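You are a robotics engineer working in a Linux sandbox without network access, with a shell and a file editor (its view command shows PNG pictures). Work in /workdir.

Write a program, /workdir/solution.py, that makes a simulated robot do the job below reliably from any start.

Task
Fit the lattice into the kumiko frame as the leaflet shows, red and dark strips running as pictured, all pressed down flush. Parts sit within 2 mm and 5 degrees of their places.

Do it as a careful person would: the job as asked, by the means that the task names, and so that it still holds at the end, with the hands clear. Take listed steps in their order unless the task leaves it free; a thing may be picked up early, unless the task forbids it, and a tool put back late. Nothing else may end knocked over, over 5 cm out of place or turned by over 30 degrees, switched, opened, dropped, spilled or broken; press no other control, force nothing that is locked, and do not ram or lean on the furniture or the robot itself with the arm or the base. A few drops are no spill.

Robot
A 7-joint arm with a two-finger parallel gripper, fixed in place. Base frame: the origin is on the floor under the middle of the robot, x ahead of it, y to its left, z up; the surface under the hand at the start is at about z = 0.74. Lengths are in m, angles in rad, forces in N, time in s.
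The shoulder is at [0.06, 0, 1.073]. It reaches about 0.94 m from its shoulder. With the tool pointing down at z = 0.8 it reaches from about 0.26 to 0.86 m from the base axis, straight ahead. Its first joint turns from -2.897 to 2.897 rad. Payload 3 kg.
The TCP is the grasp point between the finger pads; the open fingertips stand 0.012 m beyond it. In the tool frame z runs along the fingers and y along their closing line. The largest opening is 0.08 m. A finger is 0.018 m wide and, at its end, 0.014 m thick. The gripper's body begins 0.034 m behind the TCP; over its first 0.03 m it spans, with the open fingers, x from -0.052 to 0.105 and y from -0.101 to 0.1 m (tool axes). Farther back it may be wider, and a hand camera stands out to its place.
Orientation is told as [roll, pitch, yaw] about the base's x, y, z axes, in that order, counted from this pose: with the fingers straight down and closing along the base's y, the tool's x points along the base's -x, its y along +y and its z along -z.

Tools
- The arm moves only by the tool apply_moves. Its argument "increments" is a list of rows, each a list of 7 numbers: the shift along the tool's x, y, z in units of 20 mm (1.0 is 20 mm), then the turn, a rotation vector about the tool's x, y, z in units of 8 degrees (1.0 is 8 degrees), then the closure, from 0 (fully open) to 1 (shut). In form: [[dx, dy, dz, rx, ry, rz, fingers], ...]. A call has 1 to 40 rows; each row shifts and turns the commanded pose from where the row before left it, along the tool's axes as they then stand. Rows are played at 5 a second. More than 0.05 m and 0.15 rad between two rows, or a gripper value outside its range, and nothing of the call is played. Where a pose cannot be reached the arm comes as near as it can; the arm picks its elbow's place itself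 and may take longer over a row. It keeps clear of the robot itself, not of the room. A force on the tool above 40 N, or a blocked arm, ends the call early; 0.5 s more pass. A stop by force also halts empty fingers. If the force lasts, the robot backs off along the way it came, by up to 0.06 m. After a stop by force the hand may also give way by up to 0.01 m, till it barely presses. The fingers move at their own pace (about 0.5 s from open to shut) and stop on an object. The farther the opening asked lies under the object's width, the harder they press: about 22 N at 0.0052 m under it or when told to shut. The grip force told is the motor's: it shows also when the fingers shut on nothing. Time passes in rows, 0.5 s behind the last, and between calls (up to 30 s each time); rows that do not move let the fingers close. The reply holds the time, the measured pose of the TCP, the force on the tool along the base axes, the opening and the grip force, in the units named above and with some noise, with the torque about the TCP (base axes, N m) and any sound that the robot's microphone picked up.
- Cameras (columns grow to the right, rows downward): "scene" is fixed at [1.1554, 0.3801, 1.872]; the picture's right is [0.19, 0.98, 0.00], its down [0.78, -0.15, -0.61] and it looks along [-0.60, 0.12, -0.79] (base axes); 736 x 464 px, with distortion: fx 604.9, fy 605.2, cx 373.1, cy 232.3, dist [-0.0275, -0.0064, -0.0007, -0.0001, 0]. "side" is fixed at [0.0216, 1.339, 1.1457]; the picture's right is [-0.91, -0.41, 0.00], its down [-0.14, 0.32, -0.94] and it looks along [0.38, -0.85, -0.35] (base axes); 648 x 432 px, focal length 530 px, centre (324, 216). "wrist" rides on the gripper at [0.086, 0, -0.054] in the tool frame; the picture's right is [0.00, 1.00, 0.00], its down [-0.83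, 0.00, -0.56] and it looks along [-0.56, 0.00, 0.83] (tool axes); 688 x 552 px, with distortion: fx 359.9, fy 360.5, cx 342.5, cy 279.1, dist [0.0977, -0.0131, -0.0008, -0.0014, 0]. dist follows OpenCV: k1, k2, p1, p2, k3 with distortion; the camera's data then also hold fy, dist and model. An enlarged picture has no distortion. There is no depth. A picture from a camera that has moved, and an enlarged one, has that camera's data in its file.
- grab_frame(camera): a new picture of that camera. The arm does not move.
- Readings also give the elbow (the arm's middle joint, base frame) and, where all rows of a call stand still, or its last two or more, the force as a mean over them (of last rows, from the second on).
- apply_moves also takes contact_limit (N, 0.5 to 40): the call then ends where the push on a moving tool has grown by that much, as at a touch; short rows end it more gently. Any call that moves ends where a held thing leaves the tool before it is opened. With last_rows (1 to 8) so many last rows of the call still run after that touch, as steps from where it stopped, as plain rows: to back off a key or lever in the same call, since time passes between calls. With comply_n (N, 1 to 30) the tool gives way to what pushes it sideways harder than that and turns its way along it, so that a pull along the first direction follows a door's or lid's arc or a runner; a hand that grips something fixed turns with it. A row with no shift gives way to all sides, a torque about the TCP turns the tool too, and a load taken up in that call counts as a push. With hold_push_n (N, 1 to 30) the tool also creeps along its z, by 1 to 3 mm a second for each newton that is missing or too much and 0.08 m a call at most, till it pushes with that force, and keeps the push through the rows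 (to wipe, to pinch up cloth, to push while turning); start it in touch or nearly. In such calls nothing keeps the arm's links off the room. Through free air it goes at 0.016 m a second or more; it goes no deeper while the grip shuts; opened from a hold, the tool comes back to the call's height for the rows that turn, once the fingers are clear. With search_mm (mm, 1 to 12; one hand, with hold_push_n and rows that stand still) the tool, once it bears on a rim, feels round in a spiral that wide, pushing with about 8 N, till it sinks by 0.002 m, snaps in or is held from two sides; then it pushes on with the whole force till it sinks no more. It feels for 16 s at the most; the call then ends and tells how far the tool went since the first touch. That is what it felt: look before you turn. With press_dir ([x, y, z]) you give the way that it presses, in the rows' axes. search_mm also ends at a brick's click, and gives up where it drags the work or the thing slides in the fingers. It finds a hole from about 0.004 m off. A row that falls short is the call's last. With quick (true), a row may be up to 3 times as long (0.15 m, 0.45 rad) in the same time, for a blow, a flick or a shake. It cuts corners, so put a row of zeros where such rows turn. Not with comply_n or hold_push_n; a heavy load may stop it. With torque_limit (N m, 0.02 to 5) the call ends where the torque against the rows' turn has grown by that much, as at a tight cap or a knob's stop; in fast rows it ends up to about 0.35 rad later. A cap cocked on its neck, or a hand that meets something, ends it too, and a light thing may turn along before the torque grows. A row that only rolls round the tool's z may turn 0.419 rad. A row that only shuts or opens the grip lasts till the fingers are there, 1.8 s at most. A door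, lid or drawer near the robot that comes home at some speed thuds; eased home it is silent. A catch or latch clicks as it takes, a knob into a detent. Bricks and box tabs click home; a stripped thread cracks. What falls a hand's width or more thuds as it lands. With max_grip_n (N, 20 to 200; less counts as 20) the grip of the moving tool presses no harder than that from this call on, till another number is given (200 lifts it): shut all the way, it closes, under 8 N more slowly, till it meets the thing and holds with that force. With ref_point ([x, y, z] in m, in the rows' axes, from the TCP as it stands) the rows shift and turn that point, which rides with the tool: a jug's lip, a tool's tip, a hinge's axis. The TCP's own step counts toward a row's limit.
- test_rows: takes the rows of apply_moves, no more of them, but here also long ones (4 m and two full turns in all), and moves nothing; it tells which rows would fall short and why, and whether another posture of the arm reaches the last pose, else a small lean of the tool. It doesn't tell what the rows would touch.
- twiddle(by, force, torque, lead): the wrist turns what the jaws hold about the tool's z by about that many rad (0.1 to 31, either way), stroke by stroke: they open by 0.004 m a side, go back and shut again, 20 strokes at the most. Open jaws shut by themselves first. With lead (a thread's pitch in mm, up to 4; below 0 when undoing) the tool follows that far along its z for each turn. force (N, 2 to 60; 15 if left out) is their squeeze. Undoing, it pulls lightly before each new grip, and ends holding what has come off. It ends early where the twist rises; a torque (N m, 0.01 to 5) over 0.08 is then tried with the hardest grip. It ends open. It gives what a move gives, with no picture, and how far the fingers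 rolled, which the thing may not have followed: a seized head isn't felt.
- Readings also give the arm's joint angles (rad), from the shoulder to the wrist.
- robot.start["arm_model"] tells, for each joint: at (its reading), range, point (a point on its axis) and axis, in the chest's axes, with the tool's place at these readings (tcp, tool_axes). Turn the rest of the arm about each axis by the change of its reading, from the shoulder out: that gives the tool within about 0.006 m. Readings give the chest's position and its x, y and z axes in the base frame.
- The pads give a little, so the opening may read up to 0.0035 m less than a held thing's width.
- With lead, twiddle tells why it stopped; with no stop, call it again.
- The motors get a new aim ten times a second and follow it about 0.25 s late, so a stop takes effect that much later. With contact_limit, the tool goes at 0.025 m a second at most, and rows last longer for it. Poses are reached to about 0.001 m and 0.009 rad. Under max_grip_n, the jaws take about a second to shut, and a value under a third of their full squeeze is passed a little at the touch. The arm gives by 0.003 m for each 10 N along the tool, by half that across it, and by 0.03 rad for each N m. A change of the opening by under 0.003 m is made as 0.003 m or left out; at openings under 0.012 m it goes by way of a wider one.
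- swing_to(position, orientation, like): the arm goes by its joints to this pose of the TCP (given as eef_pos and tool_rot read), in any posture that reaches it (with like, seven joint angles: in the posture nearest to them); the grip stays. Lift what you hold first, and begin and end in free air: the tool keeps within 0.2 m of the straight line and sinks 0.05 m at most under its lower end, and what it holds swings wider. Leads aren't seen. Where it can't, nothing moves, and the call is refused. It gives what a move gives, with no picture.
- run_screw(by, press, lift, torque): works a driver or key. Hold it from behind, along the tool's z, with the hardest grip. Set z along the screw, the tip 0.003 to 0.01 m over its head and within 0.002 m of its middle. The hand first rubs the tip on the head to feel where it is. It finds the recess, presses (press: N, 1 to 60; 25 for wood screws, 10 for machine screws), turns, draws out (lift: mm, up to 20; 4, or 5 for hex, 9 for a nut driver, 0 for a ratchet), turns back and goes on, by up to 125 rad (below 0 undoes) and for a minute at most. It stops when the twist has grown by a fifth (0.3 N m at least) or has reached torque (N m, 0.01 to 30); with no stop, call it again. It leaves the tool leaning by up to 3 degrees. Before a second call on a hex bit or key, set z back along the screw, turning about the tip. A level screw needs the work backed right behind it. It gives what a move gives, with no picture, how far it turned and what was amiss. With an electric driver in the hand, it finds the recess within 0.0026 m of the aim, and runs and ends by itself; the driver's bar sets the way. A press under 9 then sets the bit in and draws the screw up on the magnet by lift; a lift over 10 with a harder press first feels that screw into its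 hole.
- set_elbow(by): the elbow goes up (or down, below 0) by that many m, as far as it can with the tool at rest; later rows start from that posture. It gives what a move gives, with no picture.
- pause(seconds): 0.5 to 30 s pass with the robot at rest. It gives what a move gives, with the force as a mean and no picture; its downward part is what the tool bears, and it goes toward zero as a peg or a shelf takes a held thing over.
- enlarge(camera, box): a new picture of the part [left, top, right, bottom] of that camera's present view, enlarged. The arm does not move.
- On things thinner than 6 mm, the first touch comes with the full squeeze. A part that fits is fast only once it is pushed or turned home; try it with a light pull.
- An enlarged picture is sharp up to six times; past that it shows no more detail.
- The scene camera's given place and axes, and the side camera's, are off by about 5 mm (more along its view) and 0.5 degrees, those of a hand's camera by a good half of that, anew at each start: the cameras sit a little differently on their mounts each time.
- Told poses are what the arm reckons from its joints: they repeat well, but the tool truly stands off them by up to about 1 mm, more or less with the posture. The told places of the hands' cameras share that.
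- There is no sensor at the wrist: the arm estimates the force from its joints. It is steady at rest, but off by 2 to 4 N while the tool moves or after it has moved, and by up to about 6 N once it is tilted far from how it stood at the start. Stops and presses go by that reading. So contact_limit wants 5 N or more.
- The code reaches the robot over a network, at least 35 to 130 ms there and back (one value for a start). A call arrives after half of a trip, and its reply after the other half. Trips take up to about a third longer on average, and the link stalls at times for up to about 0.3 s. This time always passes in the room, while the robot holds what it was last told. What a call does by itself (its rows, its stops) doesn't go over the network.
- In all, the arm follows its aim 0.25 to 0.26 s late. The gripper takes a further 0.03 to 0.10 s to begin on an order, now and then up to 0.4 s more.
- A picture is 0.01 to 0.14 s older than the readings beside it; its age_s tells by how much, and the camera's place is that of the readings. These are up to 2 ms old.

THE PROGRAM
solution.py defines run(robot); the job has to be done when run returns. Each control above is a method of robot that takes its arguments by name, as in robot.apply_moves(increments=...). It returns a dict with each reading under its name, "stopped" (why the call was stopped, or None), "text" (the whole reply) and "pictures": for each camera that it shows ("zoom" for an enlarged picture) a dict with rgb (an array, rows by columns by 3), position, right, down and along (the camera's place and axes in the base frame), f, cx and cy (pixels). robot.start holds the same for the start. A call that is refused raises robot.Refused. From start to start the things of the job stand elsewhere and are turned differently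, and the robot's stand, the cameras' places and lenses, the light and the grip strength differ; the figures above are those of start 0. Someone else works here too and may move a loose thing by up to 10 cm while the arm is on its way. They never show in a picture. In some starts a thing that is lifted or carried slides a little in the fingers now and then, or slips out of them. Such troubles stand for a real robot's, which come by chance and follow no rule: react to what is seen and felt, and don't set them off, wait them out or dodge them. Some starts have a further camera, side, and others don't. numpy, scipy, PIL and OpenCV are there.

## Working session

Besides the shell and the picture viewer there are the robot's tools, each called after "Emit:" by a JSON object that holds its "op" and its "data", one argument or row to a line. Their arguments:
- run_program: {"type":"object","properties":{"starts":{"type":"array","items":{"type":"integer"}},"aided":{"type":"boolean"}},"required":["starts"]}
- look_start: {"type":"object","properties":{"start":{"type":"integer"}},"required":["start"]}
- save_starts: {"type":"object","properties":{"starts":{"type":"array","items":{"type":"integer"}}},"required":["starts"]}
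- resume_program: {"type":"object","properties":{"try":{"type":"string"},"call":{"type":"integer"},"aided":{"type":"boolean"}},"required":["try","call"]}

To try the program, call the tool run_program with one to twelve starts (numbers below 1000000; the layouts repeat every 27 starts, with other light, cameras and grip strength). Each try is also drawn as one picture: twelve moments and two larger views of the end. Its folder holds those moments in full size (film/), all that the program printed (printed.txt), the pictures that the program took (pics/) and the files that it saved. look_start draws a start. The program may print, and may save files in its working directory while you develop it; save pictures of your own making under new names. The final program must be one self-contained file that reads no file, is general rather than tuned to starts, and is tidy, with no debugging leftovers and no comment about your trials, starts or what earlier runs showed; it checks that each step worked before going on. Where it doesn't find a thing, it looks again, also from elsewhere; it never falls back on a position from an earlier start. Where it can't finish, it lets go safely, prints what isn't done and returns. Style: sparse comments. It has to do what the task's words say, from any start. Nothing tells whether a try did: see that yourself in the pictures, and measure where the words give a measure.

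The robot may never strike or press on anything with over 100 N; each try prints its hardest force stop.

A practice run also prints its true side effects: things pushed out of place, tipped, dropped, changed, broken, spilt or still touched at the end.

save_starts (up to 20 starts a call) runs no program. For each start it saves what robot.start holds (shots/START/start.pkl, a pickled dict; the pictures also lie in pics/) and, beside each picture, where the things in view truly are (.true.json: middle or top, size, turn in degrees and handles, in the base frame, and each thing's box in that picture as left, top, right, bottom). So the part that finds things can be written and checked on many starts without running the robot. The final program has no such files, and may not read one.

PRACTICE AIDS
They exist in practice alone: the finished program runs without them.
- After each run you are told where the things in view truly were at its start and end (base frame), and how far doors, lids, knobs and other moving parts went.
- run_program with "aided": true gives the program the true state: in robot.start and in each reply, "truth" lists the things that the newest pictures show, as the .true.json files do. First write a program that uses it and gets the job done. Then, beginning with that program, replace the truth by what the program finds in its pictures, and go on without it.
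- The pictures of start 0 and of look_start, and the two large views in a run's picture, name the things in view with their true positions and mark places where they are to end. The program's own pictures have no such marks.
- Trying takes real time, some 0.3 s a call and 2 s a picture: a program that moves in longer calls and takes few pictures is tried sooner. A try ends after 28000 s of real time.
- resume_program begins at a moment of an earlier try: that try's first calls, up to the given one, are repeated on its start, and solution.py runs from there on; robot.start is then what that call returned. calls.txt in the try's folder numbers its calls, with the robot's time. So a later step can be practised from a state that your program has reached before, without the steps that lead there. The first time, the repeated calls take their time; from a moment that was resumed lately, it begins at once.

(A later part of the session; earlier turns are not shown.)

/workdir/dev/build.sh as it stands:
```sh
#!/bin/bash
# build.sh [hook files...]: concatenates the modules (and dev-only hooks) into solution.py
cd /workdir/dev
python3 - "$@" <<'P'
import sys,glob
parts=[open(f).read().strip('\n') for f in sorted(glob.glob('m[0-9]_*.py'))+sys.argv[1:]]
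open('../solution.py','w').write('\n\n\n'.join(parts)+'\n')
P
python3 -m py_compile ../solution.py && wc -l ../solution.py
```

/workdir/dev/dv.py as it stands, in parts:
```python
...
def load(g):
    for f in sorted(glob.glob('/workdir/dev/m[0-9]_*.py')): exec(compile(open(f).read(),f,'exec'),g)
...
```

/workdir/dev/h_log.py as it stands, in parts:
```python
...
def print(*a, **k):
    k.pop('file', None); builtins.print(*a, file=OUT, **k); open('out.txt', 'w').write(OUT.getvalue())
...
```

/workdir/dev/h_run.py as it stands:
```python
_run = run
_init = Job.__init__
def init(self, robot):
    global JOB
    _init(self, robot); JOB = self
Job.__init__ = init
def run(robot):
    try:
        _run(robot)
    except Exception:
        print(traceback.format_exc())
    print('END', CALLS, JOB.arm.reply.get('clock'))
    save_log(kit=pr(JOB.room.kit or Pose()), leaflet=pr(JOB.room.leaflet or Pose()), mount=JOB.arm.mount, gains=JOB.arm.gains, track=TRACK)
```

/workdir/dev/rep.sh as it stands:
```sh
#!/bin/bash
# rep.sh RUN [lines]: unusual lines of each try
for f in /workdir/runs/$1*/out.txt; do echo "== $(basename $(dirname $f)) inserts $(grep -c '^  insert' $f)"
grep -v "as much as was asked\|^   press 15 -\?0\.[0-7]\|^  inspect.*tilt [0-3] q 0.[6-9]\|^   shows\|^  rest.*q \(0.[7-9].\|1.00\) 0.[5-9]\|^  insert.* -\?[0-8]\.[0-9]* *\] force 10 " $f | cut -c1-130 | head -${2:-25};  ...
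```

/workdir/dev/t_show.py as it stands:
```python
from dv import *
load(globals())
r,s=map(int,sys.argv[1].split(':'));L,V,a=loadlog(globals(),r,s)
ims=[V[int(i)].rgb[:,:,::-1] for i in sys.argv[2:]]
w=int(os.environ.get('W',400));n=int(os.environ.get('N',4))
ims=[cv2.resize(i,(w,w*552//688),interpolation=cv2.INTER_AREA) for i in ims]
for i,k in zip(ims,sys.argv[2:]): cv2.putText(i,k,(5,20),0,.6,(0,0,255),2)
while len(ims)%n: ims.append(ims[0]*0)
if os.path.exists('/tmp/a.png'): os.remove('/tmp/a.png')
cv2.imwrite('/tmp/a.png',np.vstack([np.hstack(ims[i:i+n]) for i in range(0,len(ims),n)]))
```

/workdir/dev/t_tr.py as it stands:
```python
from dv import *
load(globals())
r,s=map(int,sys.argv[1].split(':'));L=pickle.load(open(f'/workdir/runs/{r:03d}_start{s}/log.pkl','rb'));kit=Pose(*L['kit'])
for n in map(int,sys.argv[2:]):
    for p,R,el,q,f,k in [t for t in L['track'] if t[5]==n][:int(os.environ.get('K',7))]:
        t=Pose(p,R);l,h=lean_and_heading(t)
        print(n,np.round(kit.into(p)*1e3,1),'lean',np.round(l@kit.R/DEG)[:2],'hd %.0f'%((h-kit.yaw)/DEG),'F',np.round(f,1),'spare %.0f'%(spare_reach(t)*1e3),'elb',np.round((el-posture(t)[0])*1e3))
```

View /tmp/b.png

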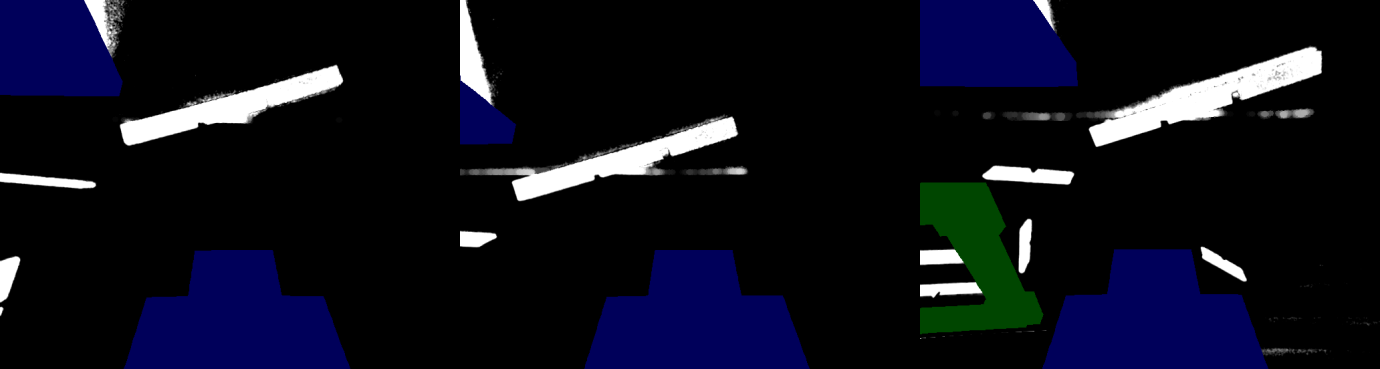

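```bash
cd /workdir/dev; ./build.sh h_log.py h_run.py
```

```text
1924 ../solution.py
```

Emit:
{"op": "run_program", "data": {
  "starts": [13,54,55,63,65,68,71,72,74,75],
  "aided": true
}}

```text
start 13: the program ran to its end; ended at 1311 s after 931 calls; force stops 0; side effects: none; picture: runs/025_start13/film.png
truly, at the start (base frame, m): long lattice bar middle [0.568, 0.228, 0.756], turned 136.0 degrees; short lattice bar middle [0.135, 0.638, 0.756], turned 117.0 degrees; long lattice bar middle [0.598, 0.258, 0.756], turned 133.0 degrees; short lattice bar middle [0.225, 0.628, 0.756], turned 127.0 degrees; red padauk strip middle [0.686, 0.288, 0.756], turned 35.0 degrees; dark walnut strip middle [0.336, 0.586, 0.756], turned 122.0 degrees; red padauk strip middle [0.474, 0.3, 0.756], turned 55.0 degrees; dark walnut strip middle [0.331, 0.653, 0.756], turned -79.0 degrees; red padauk strip middle [0.626, 0.406, 0.756], turned 84.0 degrees; dark walnut strip middle [0.207, 0.756, 0.756], turned -95.0 degrees; red padauk strip middle [0.775, 0.429, 0.742], turned -59.0 degrees; dark walnut strip middle [0.291, 0.807, 0.756], turned 9.0 degrees; red padauk strip middle [0.714, 0.183, 0.756], turned -106.0 degrees; dark walnut strip middle [0.393, 0.728, 0.756], turned -7.0 degrees; kumiko leaflet middle [0.26, 0.303, 0.873], turned 136.0 degrees
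truly, at the end (base frame, m): long lattice bar middle [0.455, 0.476, 0.759], turned 135.0 degrees; short lattice bar middle [0.455, 0.515, 0.759], turned 45.0 degrees; long lattice bar middle [0.495, 0.515, 0.759], turned 135.0 degrees; short lattice bar middle [0.495, 0.476, 0.759], turned 45.0 degrees; red padauk strip middle [0.475, 0.417, 0.759], turned 90.0 degrees; dark walnut strip middle [0.396, 0.496, 0.759], turned 90.0 degrees; red padauk strip middle [0.475, 0.496, 0.759], turned 0.0 degrees; dark walnut strip middle [0.475, 0.496, 0.759], turned -90.0 degrees; red padauk strip middle [0.396, 0.496, 0.759], turned 180.0 degrees; dark walnut strip middle [0.475, 0.417, 0.759], turned 0.0 degrees; red padauk strip middle [0.475, 0.575, 0.759], turned -90.0 degrees; dark walnut strip middle [0.554, 0.496, 0.759], turned -90.0 degrees; red padauk strip middle [0.554, 0.496, 0.759], turned 0.0 degrees; dark walnut strip middle [0.475, 0.575, 0.759], turned 0.0 degrees; oak kumiko frame middle [0.475, 0.495, 0.758], turned 135.0 degrees; kumiko kit board middle [0.467, 0.488, 0.748], turned 135.0 degrees

start 54: the program ran to its end; ended at 1093 s after 790 calls; force stops 0; side effects: none; picture: runs/025_start54/film.png
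truly, at the start (base frame, m): long lattice bar middle [0.461, 0.338, 0.756], turned -45.0 degrees; short lattice bar middle [0.338, 0.792, 0.756], turned 139.0 degrees; long lattice bar middle [0.527, 0.329, 0.756], turned 133.0 degrees; short lattice bar middle [0.284, 0.67, 0.756], turned 46.0 degrees; red padauk strip middle [0.572, 0.373, 0.756], turned 46.0 degrees; dark walnut strip middle [0.12, 0.826, 0.756], turned -54.0 degrees; red padauk strip middle [0.489, 0.211, 0.747], turned 153.0 degrees; dark walnut strip middle [0.185, 0.566, 0.756], turned 152.0 degrees; red padauk strip middle [0.658, 0.311, 0.756], turned -42.0 degrees; dark walnut strip middle [0.074, 0.707, 0.756], turned -23.0 degrees; red padauk strip middle [0.668, 0.51, 0.756], turned 177.0 degrees; dark walnut strip middle [0.176, 0.675, 0.756], turned -168.0 degrees; red padauk strip middle [0.538, 0.472, 0.756], turned 106.0 degrees; dark walnut strip middle [0.119, 0.72, 0.756], turned 144.0 degrees; kumiko leaflet middle [0.186, 0.372, 0.873], turned 136.0 degrees; oak kumiko frame middle [0.403, 0.566, 0.758], turned 135.0 degrees
truly, at the end (base frame, m): long lattice bar middle [0.384, 0.547, 0.759], turned -45.0 degrees; short lattice bar middle [0.384, 0.586, 0.759], turned 45.0 degrees; long lattice bar middle [0.423, 0.586, 0.759], turned 135.0 degrees; short lattice bar middle [0.423, 0.547, 0.759], turned 45.0 degrees; red padauk strip middle [0.325, 0.567, 0.759], turned 180.0 degrees; dark walnut strip middle [0.483, 0.566, 0.759], turned -90.0 degrees; red padauk strip middle [0.483, 0.567, 0.759], turned 0.0 degrees; dark walnut strip middle [0.404, 0.645, 0.759], turned 180.0 degrees; red padauk strip middle [0.404, 0.488, 0.759], turned -90.0 degrees; dark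 walnut strip middle [0.325, 0.567, 0.759], turned -90.0 degrees; red padauk strip middle [0.404, 0.645, 0.759], turned 90.0 degrees; dark walnut strip middle [0.404, 0.566, 0.759], turned 90.0 degrees; red padauk strip middle [0.404, 0.566, 0.759], turned -180.0 degrees; dark walnut strip middle [0.404, 0.488, 0.759], turned 180.0 degrees; oak kumiko frame middle [0.404, 0.566, 0.758], turned 135.0 degrees; kumiko kit board middle [0.396, 0.559, 0.748], turned 135.0 degrees

start 55: the program ran to its end; ended at 1339 s after 955 calls; force stops 0; side effects: none; picture: runs/025_start55/film.png
truly, at the start (base frame, m): long lattice bar middle [0.507, 0.257, 0.756], turned 144.0 degrees; short lattice bar middle [0.207, 0.589, 0.756], turned 134.0 degrees; long lattice bar middle [0.605, 0.264, 0.756], turned 138.0 degrees; short lattice bar middle [0.237, 0.619, 0.756], turned 136.0 degrees; red padauk strip middle [0.642, 0.281, 0.756], turned 131.0 degrees; dark walnut strip middle [0.33, 0.548, 0.756], turned 72.0 degrees; red padauk strip middle [0.633, 0.34, 0.756], turned -58.0 degrees; dark walnut strip middle [0.295, 0.472, 0.756], turned 15.0 degrees; red padauk strip middle [0.714, 0.205, 0.756], turned -147.0 degrees; dark walnut strip middle [0.11, 0.6, 0.754], turned 34.0 degrees; red padauk strip middle [0.778, 0.288, 0.756], turned -2.0 degrees; dark walnut strip middle [0.26, 0.747, 0.756], turned 168.0 degrees; red padauk strip middle [0.774, 0.379, 0.756], turned 126.0 degrees; dark walnut strip middle [0.365, 0.807, 0.756], turned -2.0 degrees; kumiko leaflet middle [0.273, 0.294, 0.873], turned 135.0 degrees; oak kumiko frame middle [0.474, 0.495, 0.758], turned 135.0 degrees
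truly, at the end (base frame, m): long lattice bar middle [0.455, 0.476, 0.759], turned 135.0 degrees; short lattice bar middle [0.455, 0.515, 0.759], turned 45.0 degrees; long lattice bar middle [0.494, 0.515, 0.759], turned 135.0 degrees; short lattice bar middle [0.494, 0.476, 0.759], turned 45.0 degrees; red padauk strip middle [0.395, 0.496, 0.759], turned 180.0 degrees; dark walnut strip middle [0.475, 0.496, 0.759], turned 90.0 degrees; red padauk strip middle [0.475, 0.496, 0.759], turned 0.0 degrees; dark walnut strip middle [0.395, 0.496, 0.759], turned -90.0 degrees; red padauk strip middle [0.474, 0.416, 0.759], turned -90.0 degrees; dark walnut strip middle [0.475, 0.574, 0.759], turned -180.0 degrees; red padauk strip middle [0.553, 0.495, 0.759], turned 180.0 degrees; dark walnut strip middle [0.554, 0.495, 0.759], turned 90.0 degrees; red padauk strip middle [0.475, 0.575, 0.759], turned 90.0 degrees; dark walnut strip middle [0.474, 0.416, 0.759], turned 0.0 degrees; oak kumiko frame middle [0.474, 0.495, 0.758], turned 135.0 degrees; kumiko kit board middle [0.467, 0.488, 0.748], turned 135.0 degrees

start 63: the program ran to its end; ended at 1255 s after 838 calls; force stops 0; side effects: none; picture: runs/025_start63/film.png
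truly, at the start (base frame, m): long lattice bar middle [0.541, 0.152, 0.755], turned -121.0 degrees; short lattice bar middle [0.207, 0.589, 0.756], turned 134.0 degrees; long lattice bar middle [0.598, 0.258, 0.756], turned 133.0 degrees; short lattice bar middle [0.172, 0.699, 0.756], turned 138.0 degrees; red padauk strip middle [0.505, 0.277, 0.756], turned 101.0 degrees; dark walnut strip middle [0.349, 0.588, 0.756], turned 75.0 degrees; red padauk strip middle [0.417, 0.332, 0.756], turned -57.0 degrees; dark walnut strip middle [0.39, 0.675, 0.756], turned 100.0 degrees; red padauk strip middle [0.691, 0.341, 0.756], turned 0.0 degrees; dark walnut strip middle [0.219, 0.783, 0.756], turned -14.0 degrees; red padauk strip middle [0.769, 0.235, 0.756], turned -119.0 degrees; dark walnut strip middle [0.365, 0.802, 0.756], turned 138.0 degrees; red padauk strip middle [0.639, 0.409, 0.756], turned -40.0 degrees; dark walnut strip middle [0.098, 0.612, 0.742], turned -48.0 degrees; kumiko leaflet middle [0.255, 0.303, 0.873], turned 135.0 degrees
truly, at the end (base frame, m): long lattice bar middle [0.455, 0.476, 0.759], turned -45.0 degrees; short lattice bar middle [0.455, 0.515, 0.759], turned 45.0 degrees; long lattice bar middle [0.494, 0.515, 0.759], turned 135.0 degrees; short lattice bar middle [0.494, 0.476, 0.759], turned 45.0 degrees; red padauk strip middle [0.553, 0.496, 0.759], turned 0.0 degrees; dark walnut strip middle [0.474, 0.496, 0.759], turned 90.0 degrees; red padauk strip middle [0.474, 0.575, 0.759], turned -90.0 degrees; dark walnut strip middle [0.395, 0.496, 0.759], turned 90.0 degrees; red padauk strip middle [0.475, 0.416, 0.759], turned 90.0 degrees; dark walnut strip middle [0.475, 0.416, 0.759], turned -180.0 degrees; red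 padauk strip middle [0.395, 0.496, 0.759], turned 0.0 degrees; dark walnut strip middle [0.553, 0.496, 0.759], turned 90.0 degrees; red padauk strip middle [0.474, 0.496, 0.759], turned 0.0 degrees; dark walnut strip middle [0.474, 0.575, 0.759], turned 180.0 degrees; oak kumiko frame middle [0.474, 0.495, 0.758], turned 135.0 degrees; kumiko kit board middle [0.467, 0.488, 0.748], turned 135.0 degrees

start 65: the program ran to its end; ended at 1102 s after 803 calls; force stops 0; side effects: none; picture: runs/025_start65/film.png
truly, at the start (base frame, m): long lattice bar middle [0.733, 0.308, 0.756], turned -88.0 degrees; short lattice bar middle [0.825, -0.314, 0.756], turned -119.0 degrees; long lattice bar middle [0.811, 0.191, 0.756], turned 91.0 degrees; short lattice bar middle [0.745, -0.27, 0.756], turned -89.0 degrees; red padauk strip middle [0.81, 0.02, 0.756], turned -93.0 degrees; dark walnut strip middle [0.725, -0.373, 0.756], turned 2.0 degrees; red padauk strip middle [0.852, 0.272, 0.742], turned -89.0 degrees; dark walnut strip middle [0.576, -0.313, 0.756], turned -162.0 degrees; red padauk strip middle [0.531, 0.116, 0.756], turned 101.0 degrees; dark walnut strip middle [0.579, -0.377, 0.756], turned 59.0 degrees; red padauk strip middle [0.667, 0.371, 0.756], turned -57.0 degrees; dark walnut strip middle [0.641, -0.376, 0.756], turned -56.0 degrees; red padauk strip middle [0.589, 0.125, 0.756], turned 168.0 degrees; dark walnut strip middle [0.453, -0.263, 0.747], turned -74.0 degrees
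truly, at the end (base frame, m): long lattice bar middle [0.638, -0.015, 0.759], turned -90.0 degrees; short lattice bar middle [0.666, -0.043, 0.759], turned -180.0 degrees; long lattice bar middle [0.694, -0.015, 0.759], turned 90.0 degrees; short lattice bar middle [0.666, 0.013, 0.759], turned 180.0 degrees; red padauk strip middle [0.61, 0.041, 0.759], turned -45.0 degrees; dark walnut strip middle [0.666, -0.015, 0.759], turned 45.0 degrees; red padauk strip middle [0.61, -0.071, 0.759], turned -135.0 degrees; dark walnut strip middle [0.61, 0.041, 0.759], turned -135.0 degrees; red padauk strip middle [0.722, -0.071, 0.759], turned -45.0 degrees; dark walnut strip middle [0.722, 0.041, 0.759], turned 135.0 degrees; red padauk strip middle [0.666, -0.015, 0.759], turned 135.0 degrees; dark walnut strip middle [0.722, -0.071, 0.759], turned 45.0 degrees; red padauk strip middle [0.722, 0.041, 0.759], turned -135.0 degrees; dark walnut strip middle [0.61, -0.071, 0.759], turned -45.0 degrees; oak kumiko frame middle [0.666, -0.015, 0.758], turned -90.0 degrees; kumiko kit board middle [0.675, -0.015, 0.748], turned -90.0 degrees

start 68: the program ran to its end; ended at 1198 s after 874 calls; force stops 0; side effects: none; picture: runs/025_start68/film.png
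truly, at the start (base frame, m): long lattice bar middle [0.816, 0.092, 0.756], turned -87.0 degrees; short lattice bar middle [0.827, -0.422, 0.756], turned -134.0 degrees; long lattice bar middle [0.745, 0.14, 0.756], turned -92.0 degrees; short lattice bar middle [0.709, -0.477, 0.756], turned 89.0 degrees; red padauk strip middle [0.69, 0.075, 0.756], turned -86.0 degrees; dark walnut strip middle [0.607, -0.253, 0.756], turned 173.0 degrees; red padauk strip middle [0.667, 0.009, 0.756], turned -1.0 degrees; dark walnut strip middle [0.799, -0.253, 0.756], turned 14.0 degrees; red padauk strip middle [0.57, 0.064, 0.756], turned -166.0 degrees; dark walnut strip middle [0.595, -0.488, 0.756], turned -91.0 degrees; red padauk strip middle [0.598, 0.229, 0.756], turned -33.0 degrees; dark walnut strip middle [0.546, -0.376, 0.756], turned -81.0 degrees; red padauk strip middle [0.644, 0.278, 0.756], turned 177.0 degrees; dark walnut strip middle [0.633, -0.489, 0.756], turned 113.0 degrees; oak kumiko frame middle [0.665, -0.115, 0.758], turned -90.0 degrees
truly, at the end (base frame, m): long lattice bar middle [0.693, -0.116, 0.759], turned -90.0 degrees; short lattice bar middle [0.665, -0.144, 0.759], turned 0.0 degrees; long lattice bar middle [0.637, -0.116, 0.759], turned -90.0 degrees; short lattice bar middle [0.665, -0.088, 0.759], turned 0.0 degrees; red padauk strip middle [0.722, -0.06, 0.759], turned -135.0 degrees; dark walnut strip middle [0.609, -0.171, 0.759], turned 135.0 degrees; red padauk strip middle [0.609, -0.172, 0.759], turned 45.0 degrees; dark walnut strip middle [0.665, -0.116, 0.759], turned 45.0 degrees; red padauk strip middle [0.61, -0.06, 0.759], turned 135.0 degrees; dark walnut strip middle [0.721, -0.06, 0.759], turned 135.0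 degrees; red padauk strip middle [0.665, -0.116, 0.759], turned 135.0 degrees; dark walnut strip middle [0.61, -0.06, 0.759], turned 45.0 degrees; red padauk strip middle [0.721, -0.172, 0.759], turned 135.0 degrees; dark walnut strip middle [0.721, -0.172, 0.759], turned -135.0 degrees; oak kumiko frame middle [0.665, -0.116, 0.758], turned -90.0 degrees; kumiko kit board middle [0.675, -0.115, 0.748], turned -90.0 degrees

start 71: the program ran to its end; ended at 1027 s after 739 calls; force stops 0; side effects: none; picture: runs/025_start71/film.png
truly, at the start (base frame, m): long lattice bar middle [0.843, 0.199, 0.756], turned 45.0 degrees; short lattice bar middle [0.787, -0.37, 0.756], turned -91.0 degrees; long lattice bar middle [0.727, 0.174, 0.756], turned 96.0 degrees; short lattice bar middle [0.745, -0.37, 0.756], turned -89.0 degrees; red padauk strip middle [0.663, 0.087, 0.756], turned -119.0 degrees; dark walnut strip middle [0.68, -0.469, 0.756], turned 100.0 degrees; red padauk strip middle [0.69, 0.185, 0.756], turned -96.0 degrees; dark walnut strip middle [0.747, -0.492, 0.756], turned -19.0 degrees; red padauk strip middle [0.545, -0.008, 0.756], turned -100.0 degrees; dark walnut strip middle [0.536, -0.332, 0.756], turned 17.0 degrees; red padauk strip middle [0.522, 0.101, 0.756], turned -73.0 degrees; dark walnut strip middle [0.609, -0.263, 0.756], turned 8.0 degrees; red padauk strip middle [0.629, 0.191, 0.756], turned 61.0 degrees; dark walnut strip middle [0.627, -0.317, 0.756], turned -17.0 degrees; oak kumiko frame middle [0.665, -0.115, 0.758], turned -90.0 degrees; kumiko kit board middle [0.675, -0.115, 0.748], turned -90.0 degrees
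truly, at the end (base frame, m): long lattice bar middle [0.694, -0.115, 0.759], turned 90.0 degrees; short lattice bar middle [0.666, -0.143, 0.759], turned -180.0 degrees; long lattice bar middle [0.638, -0.115, 0.759], turned 90.0 degrees; short lattice bar middle [0.666, -0.087, 0.759], turned -180.0 degrees; red padauk strip middle [0.722, -0.059, 0.759], turned -135.0 degrees; dark walnut strip middle [0.722, -0.171, 0.759], turned -135.0 degrees; red padauk strip middle [0.722, -0.171, 0.759], turned 135.0 degrees; dark walnut strip middle [0.61, -0.171, 0.759], turned -45.0 degrees; red padauk strip middle [0.61, -0.171, 0.759], turned -135.0 degrees; dark walnut strip middle [0.722, -0.059, 0.759], turned -45.0 degrees; red padauk strip middle [0.61, -0.059, 0.759], turned 135.0 degrees; dark walnut strip middle [0.61, -0.059, 0.759], turned 45.0 degrees; red padauk strip middle [0.666, -0.115, 0.759], turned -45.0 degrees; dark walnut strip middle [0.666, -0.115, 0.759], turned 45.0 degrees; oak kumiko frame middle [0.666, -0.115, 0.758], turned -90.0 degrees; kumiko kit board middle [0.675, -0.115, 0.748], turned -90.0 degrees

start 72: the program ran to its end; ended at 1425 s after 1029 calls; force stops 0; side effects: none; picture: runs/025_start72/film.png
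truly, at the start (base frame, m): long lattice bar middle [0.639, 0.158, 0.756], turned 136.0 degrees; short lattice bar middle [0.231, 0.704, 0.743], turned 51.0 degrees; long lattice bar middle [0.668, 0.187, 0.756], turned 133.0 degrees; short lattice bar middle [0.314, 0.437, 0.756], turned 133.0 degrees; red padauk strip middle [0.598, 0.136, 0.756], turned -55.0 degrees; dark walnut strip middle [0.233, 0.571, 0.756], turned 75.0 degrees; red padauk strip middle [0.766, 0.194, 0.756], turned 109.0 degrees; dark walnut strip middle [0.294, 0.546, 0.756], turned -163.0 degrees; red padauk strip middle [0.694, 0.377, 0.756], turned -167.0 degrees; dark walnut strip middle [0.352, 0.65, 0.756], turned 123.0 degrees; red padauk strip middle [0.842, 0.334, 0.756], turned 51.0 degrees; dark walnut strip middle [0.4, 0.744, 0.756], turned -80.0 degrees; red padauk strip middle [0.64, 0.524, 0.756], turned -62.0 degrees; dark walnut strip middle [0.424, 0.65, 0.756], turned 128.0 degrees; kumiko leaflet middle [0.358, 0.196, 0.873], turned 137.0 degrees; oak kumiko frame middle [0.545, 0.424, 0.758], turned 135.0 degrees
truly, at the end (base frame, m): long lattice bar middle [0.526, 0.406, 0.759], turned 135.0 degrees; short lattice bar middle [0.526, 0.446, 0.759], turned -135.0 degrees; long lattice bar middle [0.566, 0.445, 0.759], turned 135.0 degrees; short lattice bar middle [0.566, 0.406, 0.759], turned 45.0 degrees; red padauk strip middle [0.625, 0.426, 0.759], turned -180.0 degrees; dark walnut strip middle [0.467, 0.426, 0.759], turned 90.0 degrees; red padauk strip middle [0.546, 0.425, 0.759], turned 0.0 degrees; dark walnut strip middle [0.625, 0.426, 0.759], turned 90.0 degrees; red padauk strip middle [0.546, 0.505, 0.759], turned -90.0 degrees; dark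 walnut strip middle [0.546, 0.347, 0.759], turned 0.0 degrees; red padauk strip middle [0.546, 0.347, 0.759], turned 90.0 degrees; dark walnut strip middle [0.546, 0.505, 0.759], turned 0.0 degrees; red padauk strip middle [0.467, 0.426, 0.759], turned 0.0 degrees; dark walnut strip middle [0.546, 0.426, 0.759], turned 90.0 degrees; oak kumiko frame middle [0.546, 0.426, 0.758], turned 135.0 degrees; kumiko kit board middle [0.539, 0.418, 0.748], turned 135.0 degrees

start 74: the program ran to its end; ended at 1798 s after 1283 calls; force stops 1, the hardest at 40 N; side effects: none; picture: runs/025_start74/film.png
truly, at the start (base frame, m): long lattice bar middle [0.787, 0.19, 0.756], turned -89.0 degrees; short lattice bar middle [0.748, -0.446, 0.756], turned 166.0 degrees; long lattice bar middle [0.745, 0.19, 0.756], turned -92.0 degrees; short lattice bar middle [0.745, -0.32, 0.756], turned -89.0 degrees; red padauk strip middle [0.709, 0.105, 0.756], turned -107.0 degrees; dark walnut strip middle [0.804, -0.263, 0.756], turned 81.0 degrees; red padauk strip middle [0.848, 0.202, 0.742], turned -98.0 degrees; dark walnut strip middle [0.833, -0.167, 0.756], turned -85.0 degrees; red padauk strip middle [0.611, 0.31, 0.756], turned -46.0 degrees; dark walnut strip middle [0.528, -0.363, 0.756], turned 36.0 degrees; red padauk strip middle [0.562, 0.23, 0.756], turned 8.0 degrees; dark walnut strip middle [0.799, -0.345, 0.756], turned -18.0 degrees; red padauk strip middle [0.553, 0.156, 0.756], turned -133.0 degrees; dark walnut strip middle [0.604, -0.209, 0.756], turned 23.0 degrees; oak kumiko frame middle [0.665, -0.065, 0.758], turned -90.0 degrees; kumiko kit board middle [0.675, -0.065, 0.748], turned -90.0 degrees
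truly, at the end (base frame, m): long lattice bar middle [0.694, -0.066, 0.759], turned 90.0 degrees; short lattice bar middle [0.666, -0.093, 0.759], turned -180.0 degrees; long lattice bar middle [0.638, -0.066, 0.759], turned -90.0 degrees; short lattice bar middle [0.666, -0.038, 0.759], turned 0.0 degrees; red padauk strip middle [0.722, -0.121, 0.759], turned 135.0 degrees; dark walnut strip middle [0.722, -0.01, 0.759], turned -45.0 degrees; red padauk strip middle [0.722, -0.01, 0.759], turned -135.0 degrees; dark walnut strip middle [0.611, -0.122, 0.759], turned 135.0 degrees; red padauk strip middle [0.61, -0.009, 0.759], turned 135.0 degrees; dark walnut strip middle [0.722, -0.121, 0.759], turned 45.0 degrees; red padauk strip middle [0.667, -0.066, 0.759], turned -45.0 degrees; dark walnut strip middle [0.611, -0.009, 0.759], turned 45.0 degrees; red padauk strip middle [0.611, -0.122, 0.759], turned -135.0 degrees; dark walnut strip middle [0.667, -0.066, 0.759], turned 45.0 degrees; oak kumiko frame middle [0.666, -0.066, 0.758], turned -90.0 degrees; kumiko kit board middle [0.676, -0.065, 0.748], turned -90.0 degrees

start 75: the program ran to its end; ended at 1014 s after 721 calls; force stops 0; side effects: none; picture: runs/025_start75/film.png
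truly, at the start (base frame, m): long lattice bar middle [0.787, 0.19, 0.756], turned -89.0 degrees; short lattice bar middle [0.787, -0.32, 0.756], turned -91.0 degrees; long lattice bar middle [0.829, 0.247, 0.756], turned 94.0 degrees; short lattice bar middle [0.749, -0.295, 0.756], turned -81.0 degrees; red padauk strip middle [0.807, -0.026, 0.756], turned 44.0 degrees; dark walnut strip middle [0.55, -0.284, 0.756], turned -81.0 degrees; red padauk strip middle [0.673, 0.111, 0.756], turned -106.0 degrees; dark walnut strip middle [0.614, -0.223, 0.756], turned -13.0 degrees; red padauk strip middle [0.511, -0.11, 0.756], turned -12.0 degrees; dark walnut strip middle [0.828, -0.298, 0.756], turned 98.0 degrees; red padauk strip middle [0.619, 0.295, 0.756], turned 10.0 degrees; dark walnut strip middle [0.662, -0.324, 0.756], turned -91.0 degrees; red padauk strip middle [0.522, 0.048, 0.756], turned 95.0 degrees; dark walnut strip middle [0.571, -0.383, 0.756], turned -42.0 degrees
truly, at the end (base frame, m): long lattice bar middle [0.638, -0.065, 0.759], turned -90.0 degrees; short lattice bar middle [0.666, -0.093, 0.759], turned 0.0 degrees; long lattice bar middle [0.694, -0.065, 0.759], turned 90.0 degrees; short lattice bar middle [0.666, -0.038, 0.759], turned 180.0 degrees; red padauk strip middle [0.61, -0.009, 0.759], turned -45.0 degrees; dark walnut strip middle [0.61, -0.009, 0.759], turned -135.0 degrees; red padauk strip middle [0.666, -0.065, 0.759], turned 135.0 degrees; dark walnut strip middle [0.722, -0.122, 0.759], turned 45.0 degrees; red padauk strip middle [0.61, -0.121, 0.759], turned 45.0 degrees; dark walnut strip middle [0.61, -0.121, 0.759], turned -45.0 degrees; red padauk strip middle [0.722, -0.01, 0.759], turned 45.0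 degrees; dark walnut strip middle [0.666, -0.065, 0.759], turned -135.0 degrees; red padauk strip middle [0.722, -0.122, 0.759], turned -45.0 degrees; dark walnut strip middle [0.722, -0.009, 0.759], turned -45.0 degrees; oak kumiko frame middle [0.666, -0.065, 0.758], turned -90.0 degrees; kumiko kit board middle [0.675, -0.065, 0.748], turned -90.0 degrees
```

```bash
cd /workdir/dev; ./rep.sh 025 70 | grep -v "^  stage\|^   press\|^The lattice\|^   on top\|^   dragged" | cut -c1-110
```

```text
== 025_start13 inserts 14
survey [2, 2, 5, 6] leaflet [ 19. 191. -27.] 12
  inspect red strip [-260. -167.  -25.] tilt 90 q 0.82 71
  shove red strip [24. -6.  0.] True
  inspect red strip [-246. -170.  -25.] tilt 90 q 0.85 75
  take short [ 0.5 -0.2  0.9] 8
  take short [ 0.3 -0.1  0.8] 13
  inspect red strip [-180. -120.  -16.] tilt 90 q 0.84 79
  stand_up brink [-0.  -0.5 -0. ] [[22 36]] at [ 0.39  0.06 -0.98] 81
  gap 0.0
Trying again: the red strip is not in the fingers. [384] 81
survey [0, 0, 1, 5] leaflet [ 19. 193. -27.] 91
  inspect red strip [-360.  217.  -25.] tilt 90 q 0.86 94
  inspect red strip [-330.  121.  -16.] tilt 90 q 0.82 98
  stand_up brink [ 0.   -0.23 -0.  ] [[20 36]] at [ 0.04  0.4  -0.69] 100
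  gap 0.0
Trying again: the red strip is not in the fingers. [438] 100
survey [0, 0, 0, 6] leaflet [ 19. 191. -27.] 110
Trying again: no red strip is in sight. [451] 110
survey [0, 0, 0, 6] leaflet [ 16. 191. -27.] 120
  inspect: no dark strip [-402.  125.  -15.] q 0.64 123
  inspect red strip [-404.  126.  -20.] tilt 13 q 0.60 126
END [754] 1310.5
== 025_start54 inserts 14
survey [2, 2, 5, 5] leaflet [ 19. 195. -27.] 12
END [656] 1093.0
== 025_start55 inserts 14
survey [2, 2, 5, 5] leaflet [  1. 189. -27.] 12
   STOP stopped in row 5: the held thing left the tool; the commande ['rest_on_rim', 'travel', 'go', 'play']
Trying again: stopped on the way: stopped in row 5: the held thing left the tool; the commanded pose is now th
survey [0, 0, 0, 4] leaflet [  1. 189. -27.] 103
  shove dark strip [44. 41. -0.] True
  inspect dark strip [284. -33. -15.] tilt 90 q 0.75 143
  stand_up brink [-0.   -0.77 -0.  ] [[36 36]] at [-0.09  0.14 -0.65] 145
   STOP stopped in row 6: the held thing left the tool; the commande ['rest_on_rim', 'travel', 'go', 'play']
Trying again: stopped on the way: stopped in row 6: the held thing left the tool; the commanded pose is now th
survey [0, 0, 0, 2] leaflet [  1. 189. -27.] 161
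  inspect dark strip [331. 185. -14.] tilt 11 q 0.86 171
END [776] 1339.0
== 025_start63 inserts 14
survey [3, 2, 5, 6] leaflet [ 20. 195. -26.] 12
  inspect long bar [-290.  195.  -13.] tilt 4 q 0.82 22
  insert dark strip [-0.4   0.37 -9.12] force 10 [499] 114
  shove dark strip [-25.  -1.   0.] True
  shove dark strip [-25.  -1.   0.] True
  inspect dark strip [349. 183. -25.] tilt 90 q 0.79 141
  inspect dark strip [330. 120. -16.] tilt 90 q 0.97 145
  stand_up brink [-0.   -0.13 -0.  ] [[35 35]] at [-0.07  0.32 -0.92] 147
END [684] 1254.6
== 025_start65 inserts 14
survey [2, 2, 5, 5] leaflet [ -1. 188. -27.] 12
  inspect red strip [-288.  187.  -25.] tilt 90 q 0.82 83
  inspect red strip [-300.  120.  -15.] tilt 90 q 0.83 87
  stand_up brink [-0.   -0.63 -0.  ] [[35 35]] at [ 0.05 -0.35 -0.65] 89
   STOP stopped in row 12: the held thing left the tool; the command ['rest_on_rim', 'travel', 'go', 'play']
Trying again: stopped on the way: stopped in row 12: the held thing left the tool; the commanded pose is now t
survey [1, 0, 0, 4] leaflet [ -2. 190. -27.] 119
END [656] 1101.8
== 025_start68 inserts 15
survey [2, 2, 5, 5] leaflet [-14. 202. -27.] 12
  shove short bar [-19. -20.  -0.] False
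  inspect short bar [294. 148. -15.] tilt 90 q 0.86 48
  shove short bar [-20. -20.  -0.] False
  inspect short bar [286. 142. -15.] tilt 90 q 0.76 52
  inspect short bar [271.  61. -15.] tilt 90 q 0.89 56
Trying again: the short bar has moved. [236] 57
survey [0, 1, 5, 5] leaflet [-18. 202. -27.] 67
  inspect short bar [181.  23. -15.] tilt 90 q 0.86 70
  stand_up brink [-0.   -1.41 -0.  ] [[33 33]] at [-0.1   0.12 -0.21] 72
  insert dark strip [ 0.16  0.11 -9.08] force 10 [548] 130
  pull_out [ 0.5 -0.7  0.1] 0.9763779527559056
END [714] 1197.7
== 025_start71 inserts 14
survey [2, 2, 5, 5] leaflet [ 14. 191. -27.] 12
  inspect long bar [-314.  178.  -12.] tilt 7 q 0.80 22
  insert short bar [-0.13 -0.03  0.01] force 20 [137] 35
END [613] 1027.3
== 025_start72 inserts 14
survey [2, 2, 5, 5] leaflet [-27. 200. -27.] 13
  insert short bar [ 0.33  0.52 -4.84] force 20 [185] 40
  inspect short bar [420.  20. -22.] tilt 90 q 0.74 45
  take short [-0.2 -0.1  5.2] 8
  take short [ 0.  -0.5  5.1] 13
Trying again: the fingers met something. [212] 46
survey [1, 0, 5, 5] leaflet [-28. 198. -27.] 56
Trying again: no short bar is in sight. [228] 56
survey [0, 1, 5, 5] leaflet [-28. 198. -27.] 66
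  inspect short bar [420.  19. -22.] tilt 90 q 0.73 69
  take short [0.2 0.5 2.2] 8
  take short [0.2 0.5 2.1] 13
  inspect short bar [179.  28. -13.] tilt 90 q 0.60 73
  take short [-0.9 -0.2  1.1] 8
  take short [-0.3 -0.2  1.1] 13
  stand_up brink [-0.    1.01 -0.01] [[35 35]] at [-0.24 -1.09 -3.62] 75
  insert short bar [ 0.17 -0.13 -7.68] force 20 [341] 80
  insert red strip [ 0.21 -0.59 -2.91] force 20 [430] 94
== 025_start74 inserts 15
survey [2, 2, 5, 5] leaflet [  2. 189. -27.] 12
   STOP stopped in row 24: the held thing left the tool; the command ['rest_on_rim', 'travel', 'go', 'play']
Trying again: stopped on the way: stopped in row 24: the held thing left the tool; the commanded pose is now t
survey [0, 3, 5, 4] leaflet [ -2. 189. -27.] 35
  inspect long bar [34. 30. -8.] tilt 89 q 0.57 38
  inspect: no long bar [34. 30. -8.] q 0.57 41
Trying again: no long bar is in sight. [123] 41
survey [1, 2, 3, 6] leaflet [ -2. 191. -27.] 51
  inspect short bar [ 23.  35. -11.] tilt 10 q 0.55 54
Trying again: the short bar has moved. [143] 55
survey [1, 2, 5, 4] leaflet [ -2. 189. -27.] 65
  inspect long bar [23. 32. -7.] tilt 90 q 0.64 68
  shove long bar [28. -5.  0.] False
  inspect: no long bar [47. 27.  3.] q 0.64 72
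Trying again: no long bar is in sight. [169] 72
survey [2, 1, 4, 5] leaflet [  1. 191. -27.] 82
  inspect short bar [24. 32. -6.] tilt 90 q 0.65 85
  shove short bar [28. -5.  0.] False
  inspect long bar [38. 30. -8.] tilt 89 q 0.56 89
  inspect long bar [33. 30. -8.] tilt 90 q 0.57 92
  inspect: no long bar [240.  30. -15.] q 1.00 96
Trying again: no long bar is in sight. [213] 96
survey [1, 3, 5, 5] leaflet [ -3. 191. -27.] 106
  inspect long bar [194.  29.  -6.] tilt 90 q 0.87 109
   STOP stopped in row 4: the held thing left the tool; the commande ['set_down', 'travel', 'go', 'play']
Trying again: stopped on the way: stopped in row 4: the held thing left the tool; the commanded pose is now th
survey [1, 2, 5, 5] leaflet [  2. 191. -27.] 120
  inspect long bar [238.  30. -15.] tilt 90 q 0.85 123
   STOP stopped in row 3: the held thing left the tool; the commande ['stand_up', 'travel', 'go', 'play']
Trying again: stopped on the way: stopped in row 3: the held thing left the tool; the commanded pose is now th
survey [1, 2, 5, 5] leaflet [ -1. 189. -27.] 134
  inspect long bar [237.  25. -15.] tilt 90 q 0.85 137
  stand_up brink [-0.   -1.18 -0.  ] [[34 34]] at [ 0.3   0.22 -0.71] 139
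   STOP stopped in row 4: the held thing left the tool; the commande ['take', 'lift', 'go', 'play']
Trying again: the red strip slipped out. [495] 175
survey [0, 0, 3, 5] leaflet [ -4. 190. -27.] 185
  inspect red strip [-268.  183.  -25.] tilt 90 q 0.74 195
  shove red strip [-25.   4.  -0.] True
  inspect red strip [-288.  187.  -25.] tilt 90 q 0.82 199
  inspect red strip [-299.  120.  -16.] tilt 90 q 0.79 203
  stand_up brink [-0.   -0.11 -0.  ] [[34 34]] at [-0.13  0.01 -0.28] 205
   STOP stopped in row 1: the force on the tool passed its limit at  ['stand_up', 'close_on', 'grip', 'play']
  inspect: no dark strip [-222. -112.  -10.] q 0.62 215
  insert dark strip [ -0.09  -0.36 -14.36] force 10 [763] 241
  pull_out [ 0.3 -0.2 -0.2] 0.9934640522875817
  inspect: no dark strip [102. 168.  -6.] q 0.77 249
Trying again: no dark strip is in sight. [848] 260
survey [0, 1, 0, 2] leaflet [  3. 191. -27.] 270
END [991] 1797.8
== 025_start75 inserts 14
survey [2, 2, 5, 5] leaflet [ -6. 204. -27.] 12
  inspect red strip [  44. -156.  -12.] tilt 14 q 0.76 79
  insert dark strip [-0.06  0.06 -9.12] force 10 [570] 124
END [595] 1014.1
```

```bash
cd /workdir/dev; grep -v "shows" ../runs/025_start72/out.txt | cut -c1-120 | sed -n 1,62p; python3 - <<'P'
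import pickle,numpy as np,glob
from scipy.spatial.transform import Rotation as R
for f in sorted(glob.glob('/workdir/runs/02[345]_*/log.pkl')):
    L=pickle.load(open(f,'rb'));p,r=L['kit'];print(f.split('/')[3],np.round(p*1e3,1),np.round(R.from_matrix(r).as_euler('xyz',degrees=True),2),np.round(L['mount']*1e3,1))
P
```

```text
survey [2, 2, 5, 5] leaflet [-27. 200. -27.] 13
  inspect long bar [-255.   83.  -12.] tilt 0 q 0.84 16
  rest 17 q 0.97 0.74 [-0.6 -0.2 -0.8] [1.5 0.  0.1] 0.0054
  insert long bar [ 0.21 -0.28 -0.1 ] force 10 [49] 18
   press 15 1.48 None
   press 25 1.18 None
   press 32 1.18 None
   press 15 1.17 None
   press 25 0.97 None
   press 32 0.97 None
   press 15 1.8 None
   press 25 1.7 None
   press 32 1.7 None
  inspect long bar [-254.  125.  -12.] tilt 0 q 0.91 23
  stage long bar [ 1.     1.     0.     0.    -0.157  0.   ] True
  inspect long bar [-241.   90.  -12.] tilt 0 q 0.84 27
  rest 28 q 0.97 0.90 [-0.9 -0.  -0. ] [-1.5 -0.2  0.3] 0.0054
  insert long bar [ 0.33 -0.04 -0.05] force 10 [121] 29
   press 15 1.5 None
   press 25 1.6 None
   press 32 1.5 None
   press 15 1.29 None
   press 25 1.19 None
   press 32 0.99 None
   press 15 1.72 None
   press 25 1.72 None
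   press 32 1.72 None
  inspect short bar [173. 152.  -9.] tilt 0 q 0.77 34
  stage short bar [ 1.    -1.    -0.054  0.     0.     0.   ] True
  inspect short bar [180.  59.  -9.] tilt 0 q 0.82 38
  rest 39 q 0.96 0.64 [-0.7 -0.9 -0.5] [2.2 0.1 0.1] 0.0054
  insert short bar [ 0.33  0.52 -4.84] force 20 [185] 40
   press 15 7.48 None
   press 25 7.58 None
   press 32 7.58 None
   press 15 1.26 None
   press 25 1.26 None
   press 32 1.06 None
   press 15 1.51 None
   press 25 1.31 None
   press 32 1.31 None
  inspect short bar [420.  20. -22.] tilt 90 q 0.74 45
  stage short bar [ 2.     1.    -0.054  0.     0.     0.   ] True
  take short [-0.2 -0.1  5.2] 8
  take short [ 0.  -0.5  5.1] 13
Trying again: the fingers met something. [212] 46
survey [1, 0, 5, 5] leaflet [-28. 198. -27.] 56
Trying again: no short bar is in sight. [228] 56
survey [0, 1, 5, 5] leaflet [-28. 198. -27.] 66
  inspect short bar [420.  19. -22.] tilt 90 q 0.73 69
  stage short bar [ 2.    -1.     0.072  0.14   0.     0.   ] True
  take short [0.2 0.5 2.2] 8
  take short [0.2 0.5 2.1] 13
  inspect short bar [179.  28. -13.] tilt 90 q 0.60 73
  take short [-0.9 -0.2  1.1] 8
  take short [-0.3 -0.2  1.1] 13
  stand_up brink [-0.    1.01 -0.01] [[35 35]] at [-0.24 -1.09 -3.62] 75
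  inspect short bar [179.  58.  -9.] tilt 0 q 0.70 78
  rest 79 q 0.99 0.64 [ 0.7 -0.9 -0.6] [ 1.3 -0.1  0.2] 0.0054
  insert short bar [ 0.17 -0.13 -7.68] force 20 [341] 80
   press 15 1.7 None
   press 25 1.7 None
023_start1 [473.1 495.1 767.1] [ 4.000e-02 -4.000e-02  1.349e+02] [-2.5 -0.8 -0.8 -0.6 -2.   1.2]
023_start20 [665.2 -65.9 766.9] [-2.000e-02  7.000e-02 -8.998e+01] [ 1.4  2.7 -3.7 -1.3  2.   1.9]
023_start23 [472.4 495.6 766.2] [-3.0000e-02 -1.3000e-01  1.3509e+02] [-1.7  1.9  1.9  3.6 -2.1  1.1]
023_start25 [ 665.1 -115.4  767.3] [-2.000e-02 -5.000e-02 -8.969e+01] [-2.7 -0.3  0.6 -4.1  4.2 -6.4]
023_start26 [473.7 493.9 766.7] [-2.0000e-02  9.0000e-02  1.3507e+02] [ 0.9 -0.2 -0.6 -2.4  1.1  1.5]
023_start9 [472.1 494.3 765.8] [1.9000e-01 4.0000e-02 1.3519e+02] [ 0.   1.   3.3 -1.9 -1.4 -2.2]
024_start12 [543.7 425.1 766.1] [ 1.200e-01 -1.400e-01  1.346e+02] [-0.4 -0.2  3.7  7.7 -0.9  2.3]
024_start13 [472.9 494.9 766.7] [ 0.0000e+00 -2.0000e-02  1.3498e+02] [ 1.2 -2.7  2.9 -4.7  4.   4.7]
024_start16 [714.1 -63.7 765.9] [-1.300e-01  7.000e-02 -8.992e+01] [ 2.  -1.5 -0.4 -1.1 -1.4  3. ]
024_start22 [ 664.7 -115.5  767. ] [-2.000e-02  0.000e+00 -8.991e+01] [ 1.1  3.6 -6.  -4.3  4.4  2.4]
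024_start3 [544.2 423.7 766.6] [-4.0000e-02 -4.0000e-02  1.3512e+02] [-1.2 -0.5  1.2  1.5  2.   4.6]
024_start4 [665.6 -65.  767.8] [ 1.000e-01 -6.000e-02 -8.966e+01] [-0.   1.   2.4 -1.   5.4 -0. ]
024_start6 [714.9 -15.3 766.5] [-8.00e-02 -3.00e-02 -8.99e+01] [ 1.5  0.7 -3.1 -4.5  1.3 -3.8]
024_start7 [544.6 423.7 767. ] [ 2.0000e-02 -1.0000e-02  1.3495e+02] [-1.9 -0.5  4.1  1.7 -0.4  2.2]
025_start13 [472.8 494.9 766.8] [3.0000e-02 2.0000e-02 1.3506e+02] [ 1.  -2.8  2.9 -4.8  4.7  3.8]
025_start54 [403.7 565.6 767. ] [5.0000e-02 5.0000e-02 1.3512e+02] [-2.7  0.7  6.6  3.1  6.5  0.5]
025_start55 [474.1 493.9 766.9] [ 1.2000e-01 -3.0000e-02  1.3469e+02] [-2.8 -3.1  7.1  2.9  5.3  7.5]
025_start63 [474.2 494.2 766.7] [-7.0000e-02 -2.0000e-02  1.3509e+02] [-0.  -2.1  4.4 -4.6 -0.1 -2. ]
025_start65 [664.2 -15.1 766.6] [-1.000e-02 -1.000e-02 -9.002e+01] [-1.4 -2.9  2.2 -4.7  0.5 -6.4]
025_start68 [ 664.7 -115.7  767.1] [ 0.000e+00  1.000e-02 -8.985e+01] [-1.5  1.8  5.6 -1.6 -0.4 -1.7]
025_start71 [ 665.1 -115.6  767.1] [-1.000e-02  3.000e-02 -9.002e+01] [ 2.   0.6  0.1 -2.9  5.7 -1.9]
025_start72 [546.1 422.2 767. ] [-1.200e-01  3.200e-01  1.355e+02] [  0.5  -0.8   2.5  -0.3   2.3 -11.6]
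025_start74 [664.8 -65.4 767.5] [ 1.000e-02  5.000e-02 -9.018e+01] [-0.5  0.3  4.1  3.9  5.3  1.7]
025_start75 [665.6 -65.7 767.3] [ 3.000e-02 -7.000e-02 -8.964e+01] [-0.6  2.2 -2.4  1.6  1.2 -8.4]
```

```bash
cd /workdir/dev; K=14 python3 t_tr.py 025:13 80 81 | cut -c1-80;  K=14 python3 t_tr.py 025:13 100| cut -c1-80; N=3 W=460 python3 t_show.py 025:13 79 80 91 98 99 124; python3 - <<'P'
import pickle,glob
P
grep -c . ../runs/025_start13/calls.txt
```

```text
80 [-179.5 -119.4   12.8] lean [-0.  0.] hd 0 F [ 0.6 -0.9 -0.7] spare 31 elb [ 
80 [-179.8 -119.6   -5.5] lean [0. 0.] hd 0 F [-0.2 -3.1  5.8] spare 28 elb [ 5.
80 [-179.9 -120.    -5.6] lean [0. 0.] hd 0 F [ 0.6 -2.7  6.4] spare 28 elb [ 5.
80 [-179.9 -120.    -5.6] lean [0. 0.] hd 0 F [ 0.5 -2.7  6.2] spare 28 elb [ 5.
80 [-179.3 -119.3   15.7] lean [0. 0.] hd 0 F [ 0.5 -1.4 -0.6] spare 31 elb [ 2.
80 [-354.4  149.7   19.8] lean [0. 0.] hd 0 F [ 0.3 -0.2  2.1] spare 226 elb [ 0
81 [-354.2  173.6   -0.9] lean [0. 0.] hd 0 F [1.6 0.  2. ] spare 242 elb [ 1. -
81 [-355.5  172.1   -1.8] lean [0. 0.] hd 0 F [ 1.6 -0.8  1. ] spare 240 elb [ 2
81 [-355.6  172.1   -5. ] lean [0. 0.] hd 0 F [ 1.2 -0.9  1.5] spare 240 elb [ 1
81 [-355.5  172.    -5. ] lean [0. 0.] hd 0 F [ 1.1 -0.9  1.5] spare 240 elb [ 1
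81 [-355.5  172.    -5.1] lean [0. 0.] hd 0 F [ 0.9 -0.6  0. ] spare 240 elb [ 0
81 [-355.5  172.    -4.9] lean [0. 0.] hd 0 F [ 0.8 -0.6 -0.1] spare 240 elb [ 1
81 [-355.5  172.    -4.9] lean [0. 0.] hd 0 F [ 0.9 -0.5 -0.1] spare 240 elb [ 1
81 [-355.2  173.3   20.1] lean [0. 0.] hd 0 F [ 0.1 -1.3  0.4] spare 246 elb [ 1
81 [-354.8  172.9   39.6] lean [0. 0.] hd 0 F [ 0.8 -2.   0.5] spare 248 elb [ 1
81 [-362.4  -58.7  217.7] lean [ 0. 23.] hd -0 F [1.1 0.1 0.6] spare 62 elb [-7.
100 [-402.1  125.8   -2.8] lean [-0. -0.] hd -90 F [ 1.3 -0.8  0. ] spare 177 el
100 [-402.1  125.7   -1.9] lean [-0. -0.] hd -90 F [ 1.1 -0.5  1. ] spare 177 el
100 [-402.   125.6   -1.8] lean [ 0. -0.] hd -90 F [ 0.9 -0.4  0.8] spare 177 el
100 [-401.9  125.6   -5.3] lean [ 0. -0.] hd -90 F [ 1.3 -0.3  1.8] spare 176 el
100 [-401.9  125.6   -5.2] lean [ 0. -0.] hd -90 F [ 1.4 -0.3  1.8] spare 176 el
100 [-403.1  124.7    0.2] lean [0. 0.] hd -90 F [ 1.4 -3.3 10.6] spare 177 elb 
100 [-403.1  124.7    0.2] lean [0. 0.] hd -90 F [ 1.4 -3.1 10.5] spare 177 elb 
100 [-403.   124.7    0.3] lean [0. 0.] hd -90 F [ 2.1 -1.4  0.4] spare 177 elb 
100 [-401.7  125.8   19.1] lean [0. 0.] hd -90 F [ 2.2 -0.7  0.2] spare 181 elb 
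100 [-401.5  125.8   39.3] lean [0. 0.] hd -90 F [ 1.5 -1.6  1.2] spare 184 elb 
100 [-382.6   -2.9  230.1] lean [10.  6.] hd -60 F [ 0.2 -1.6  0. ] spare 46 elb
931
```

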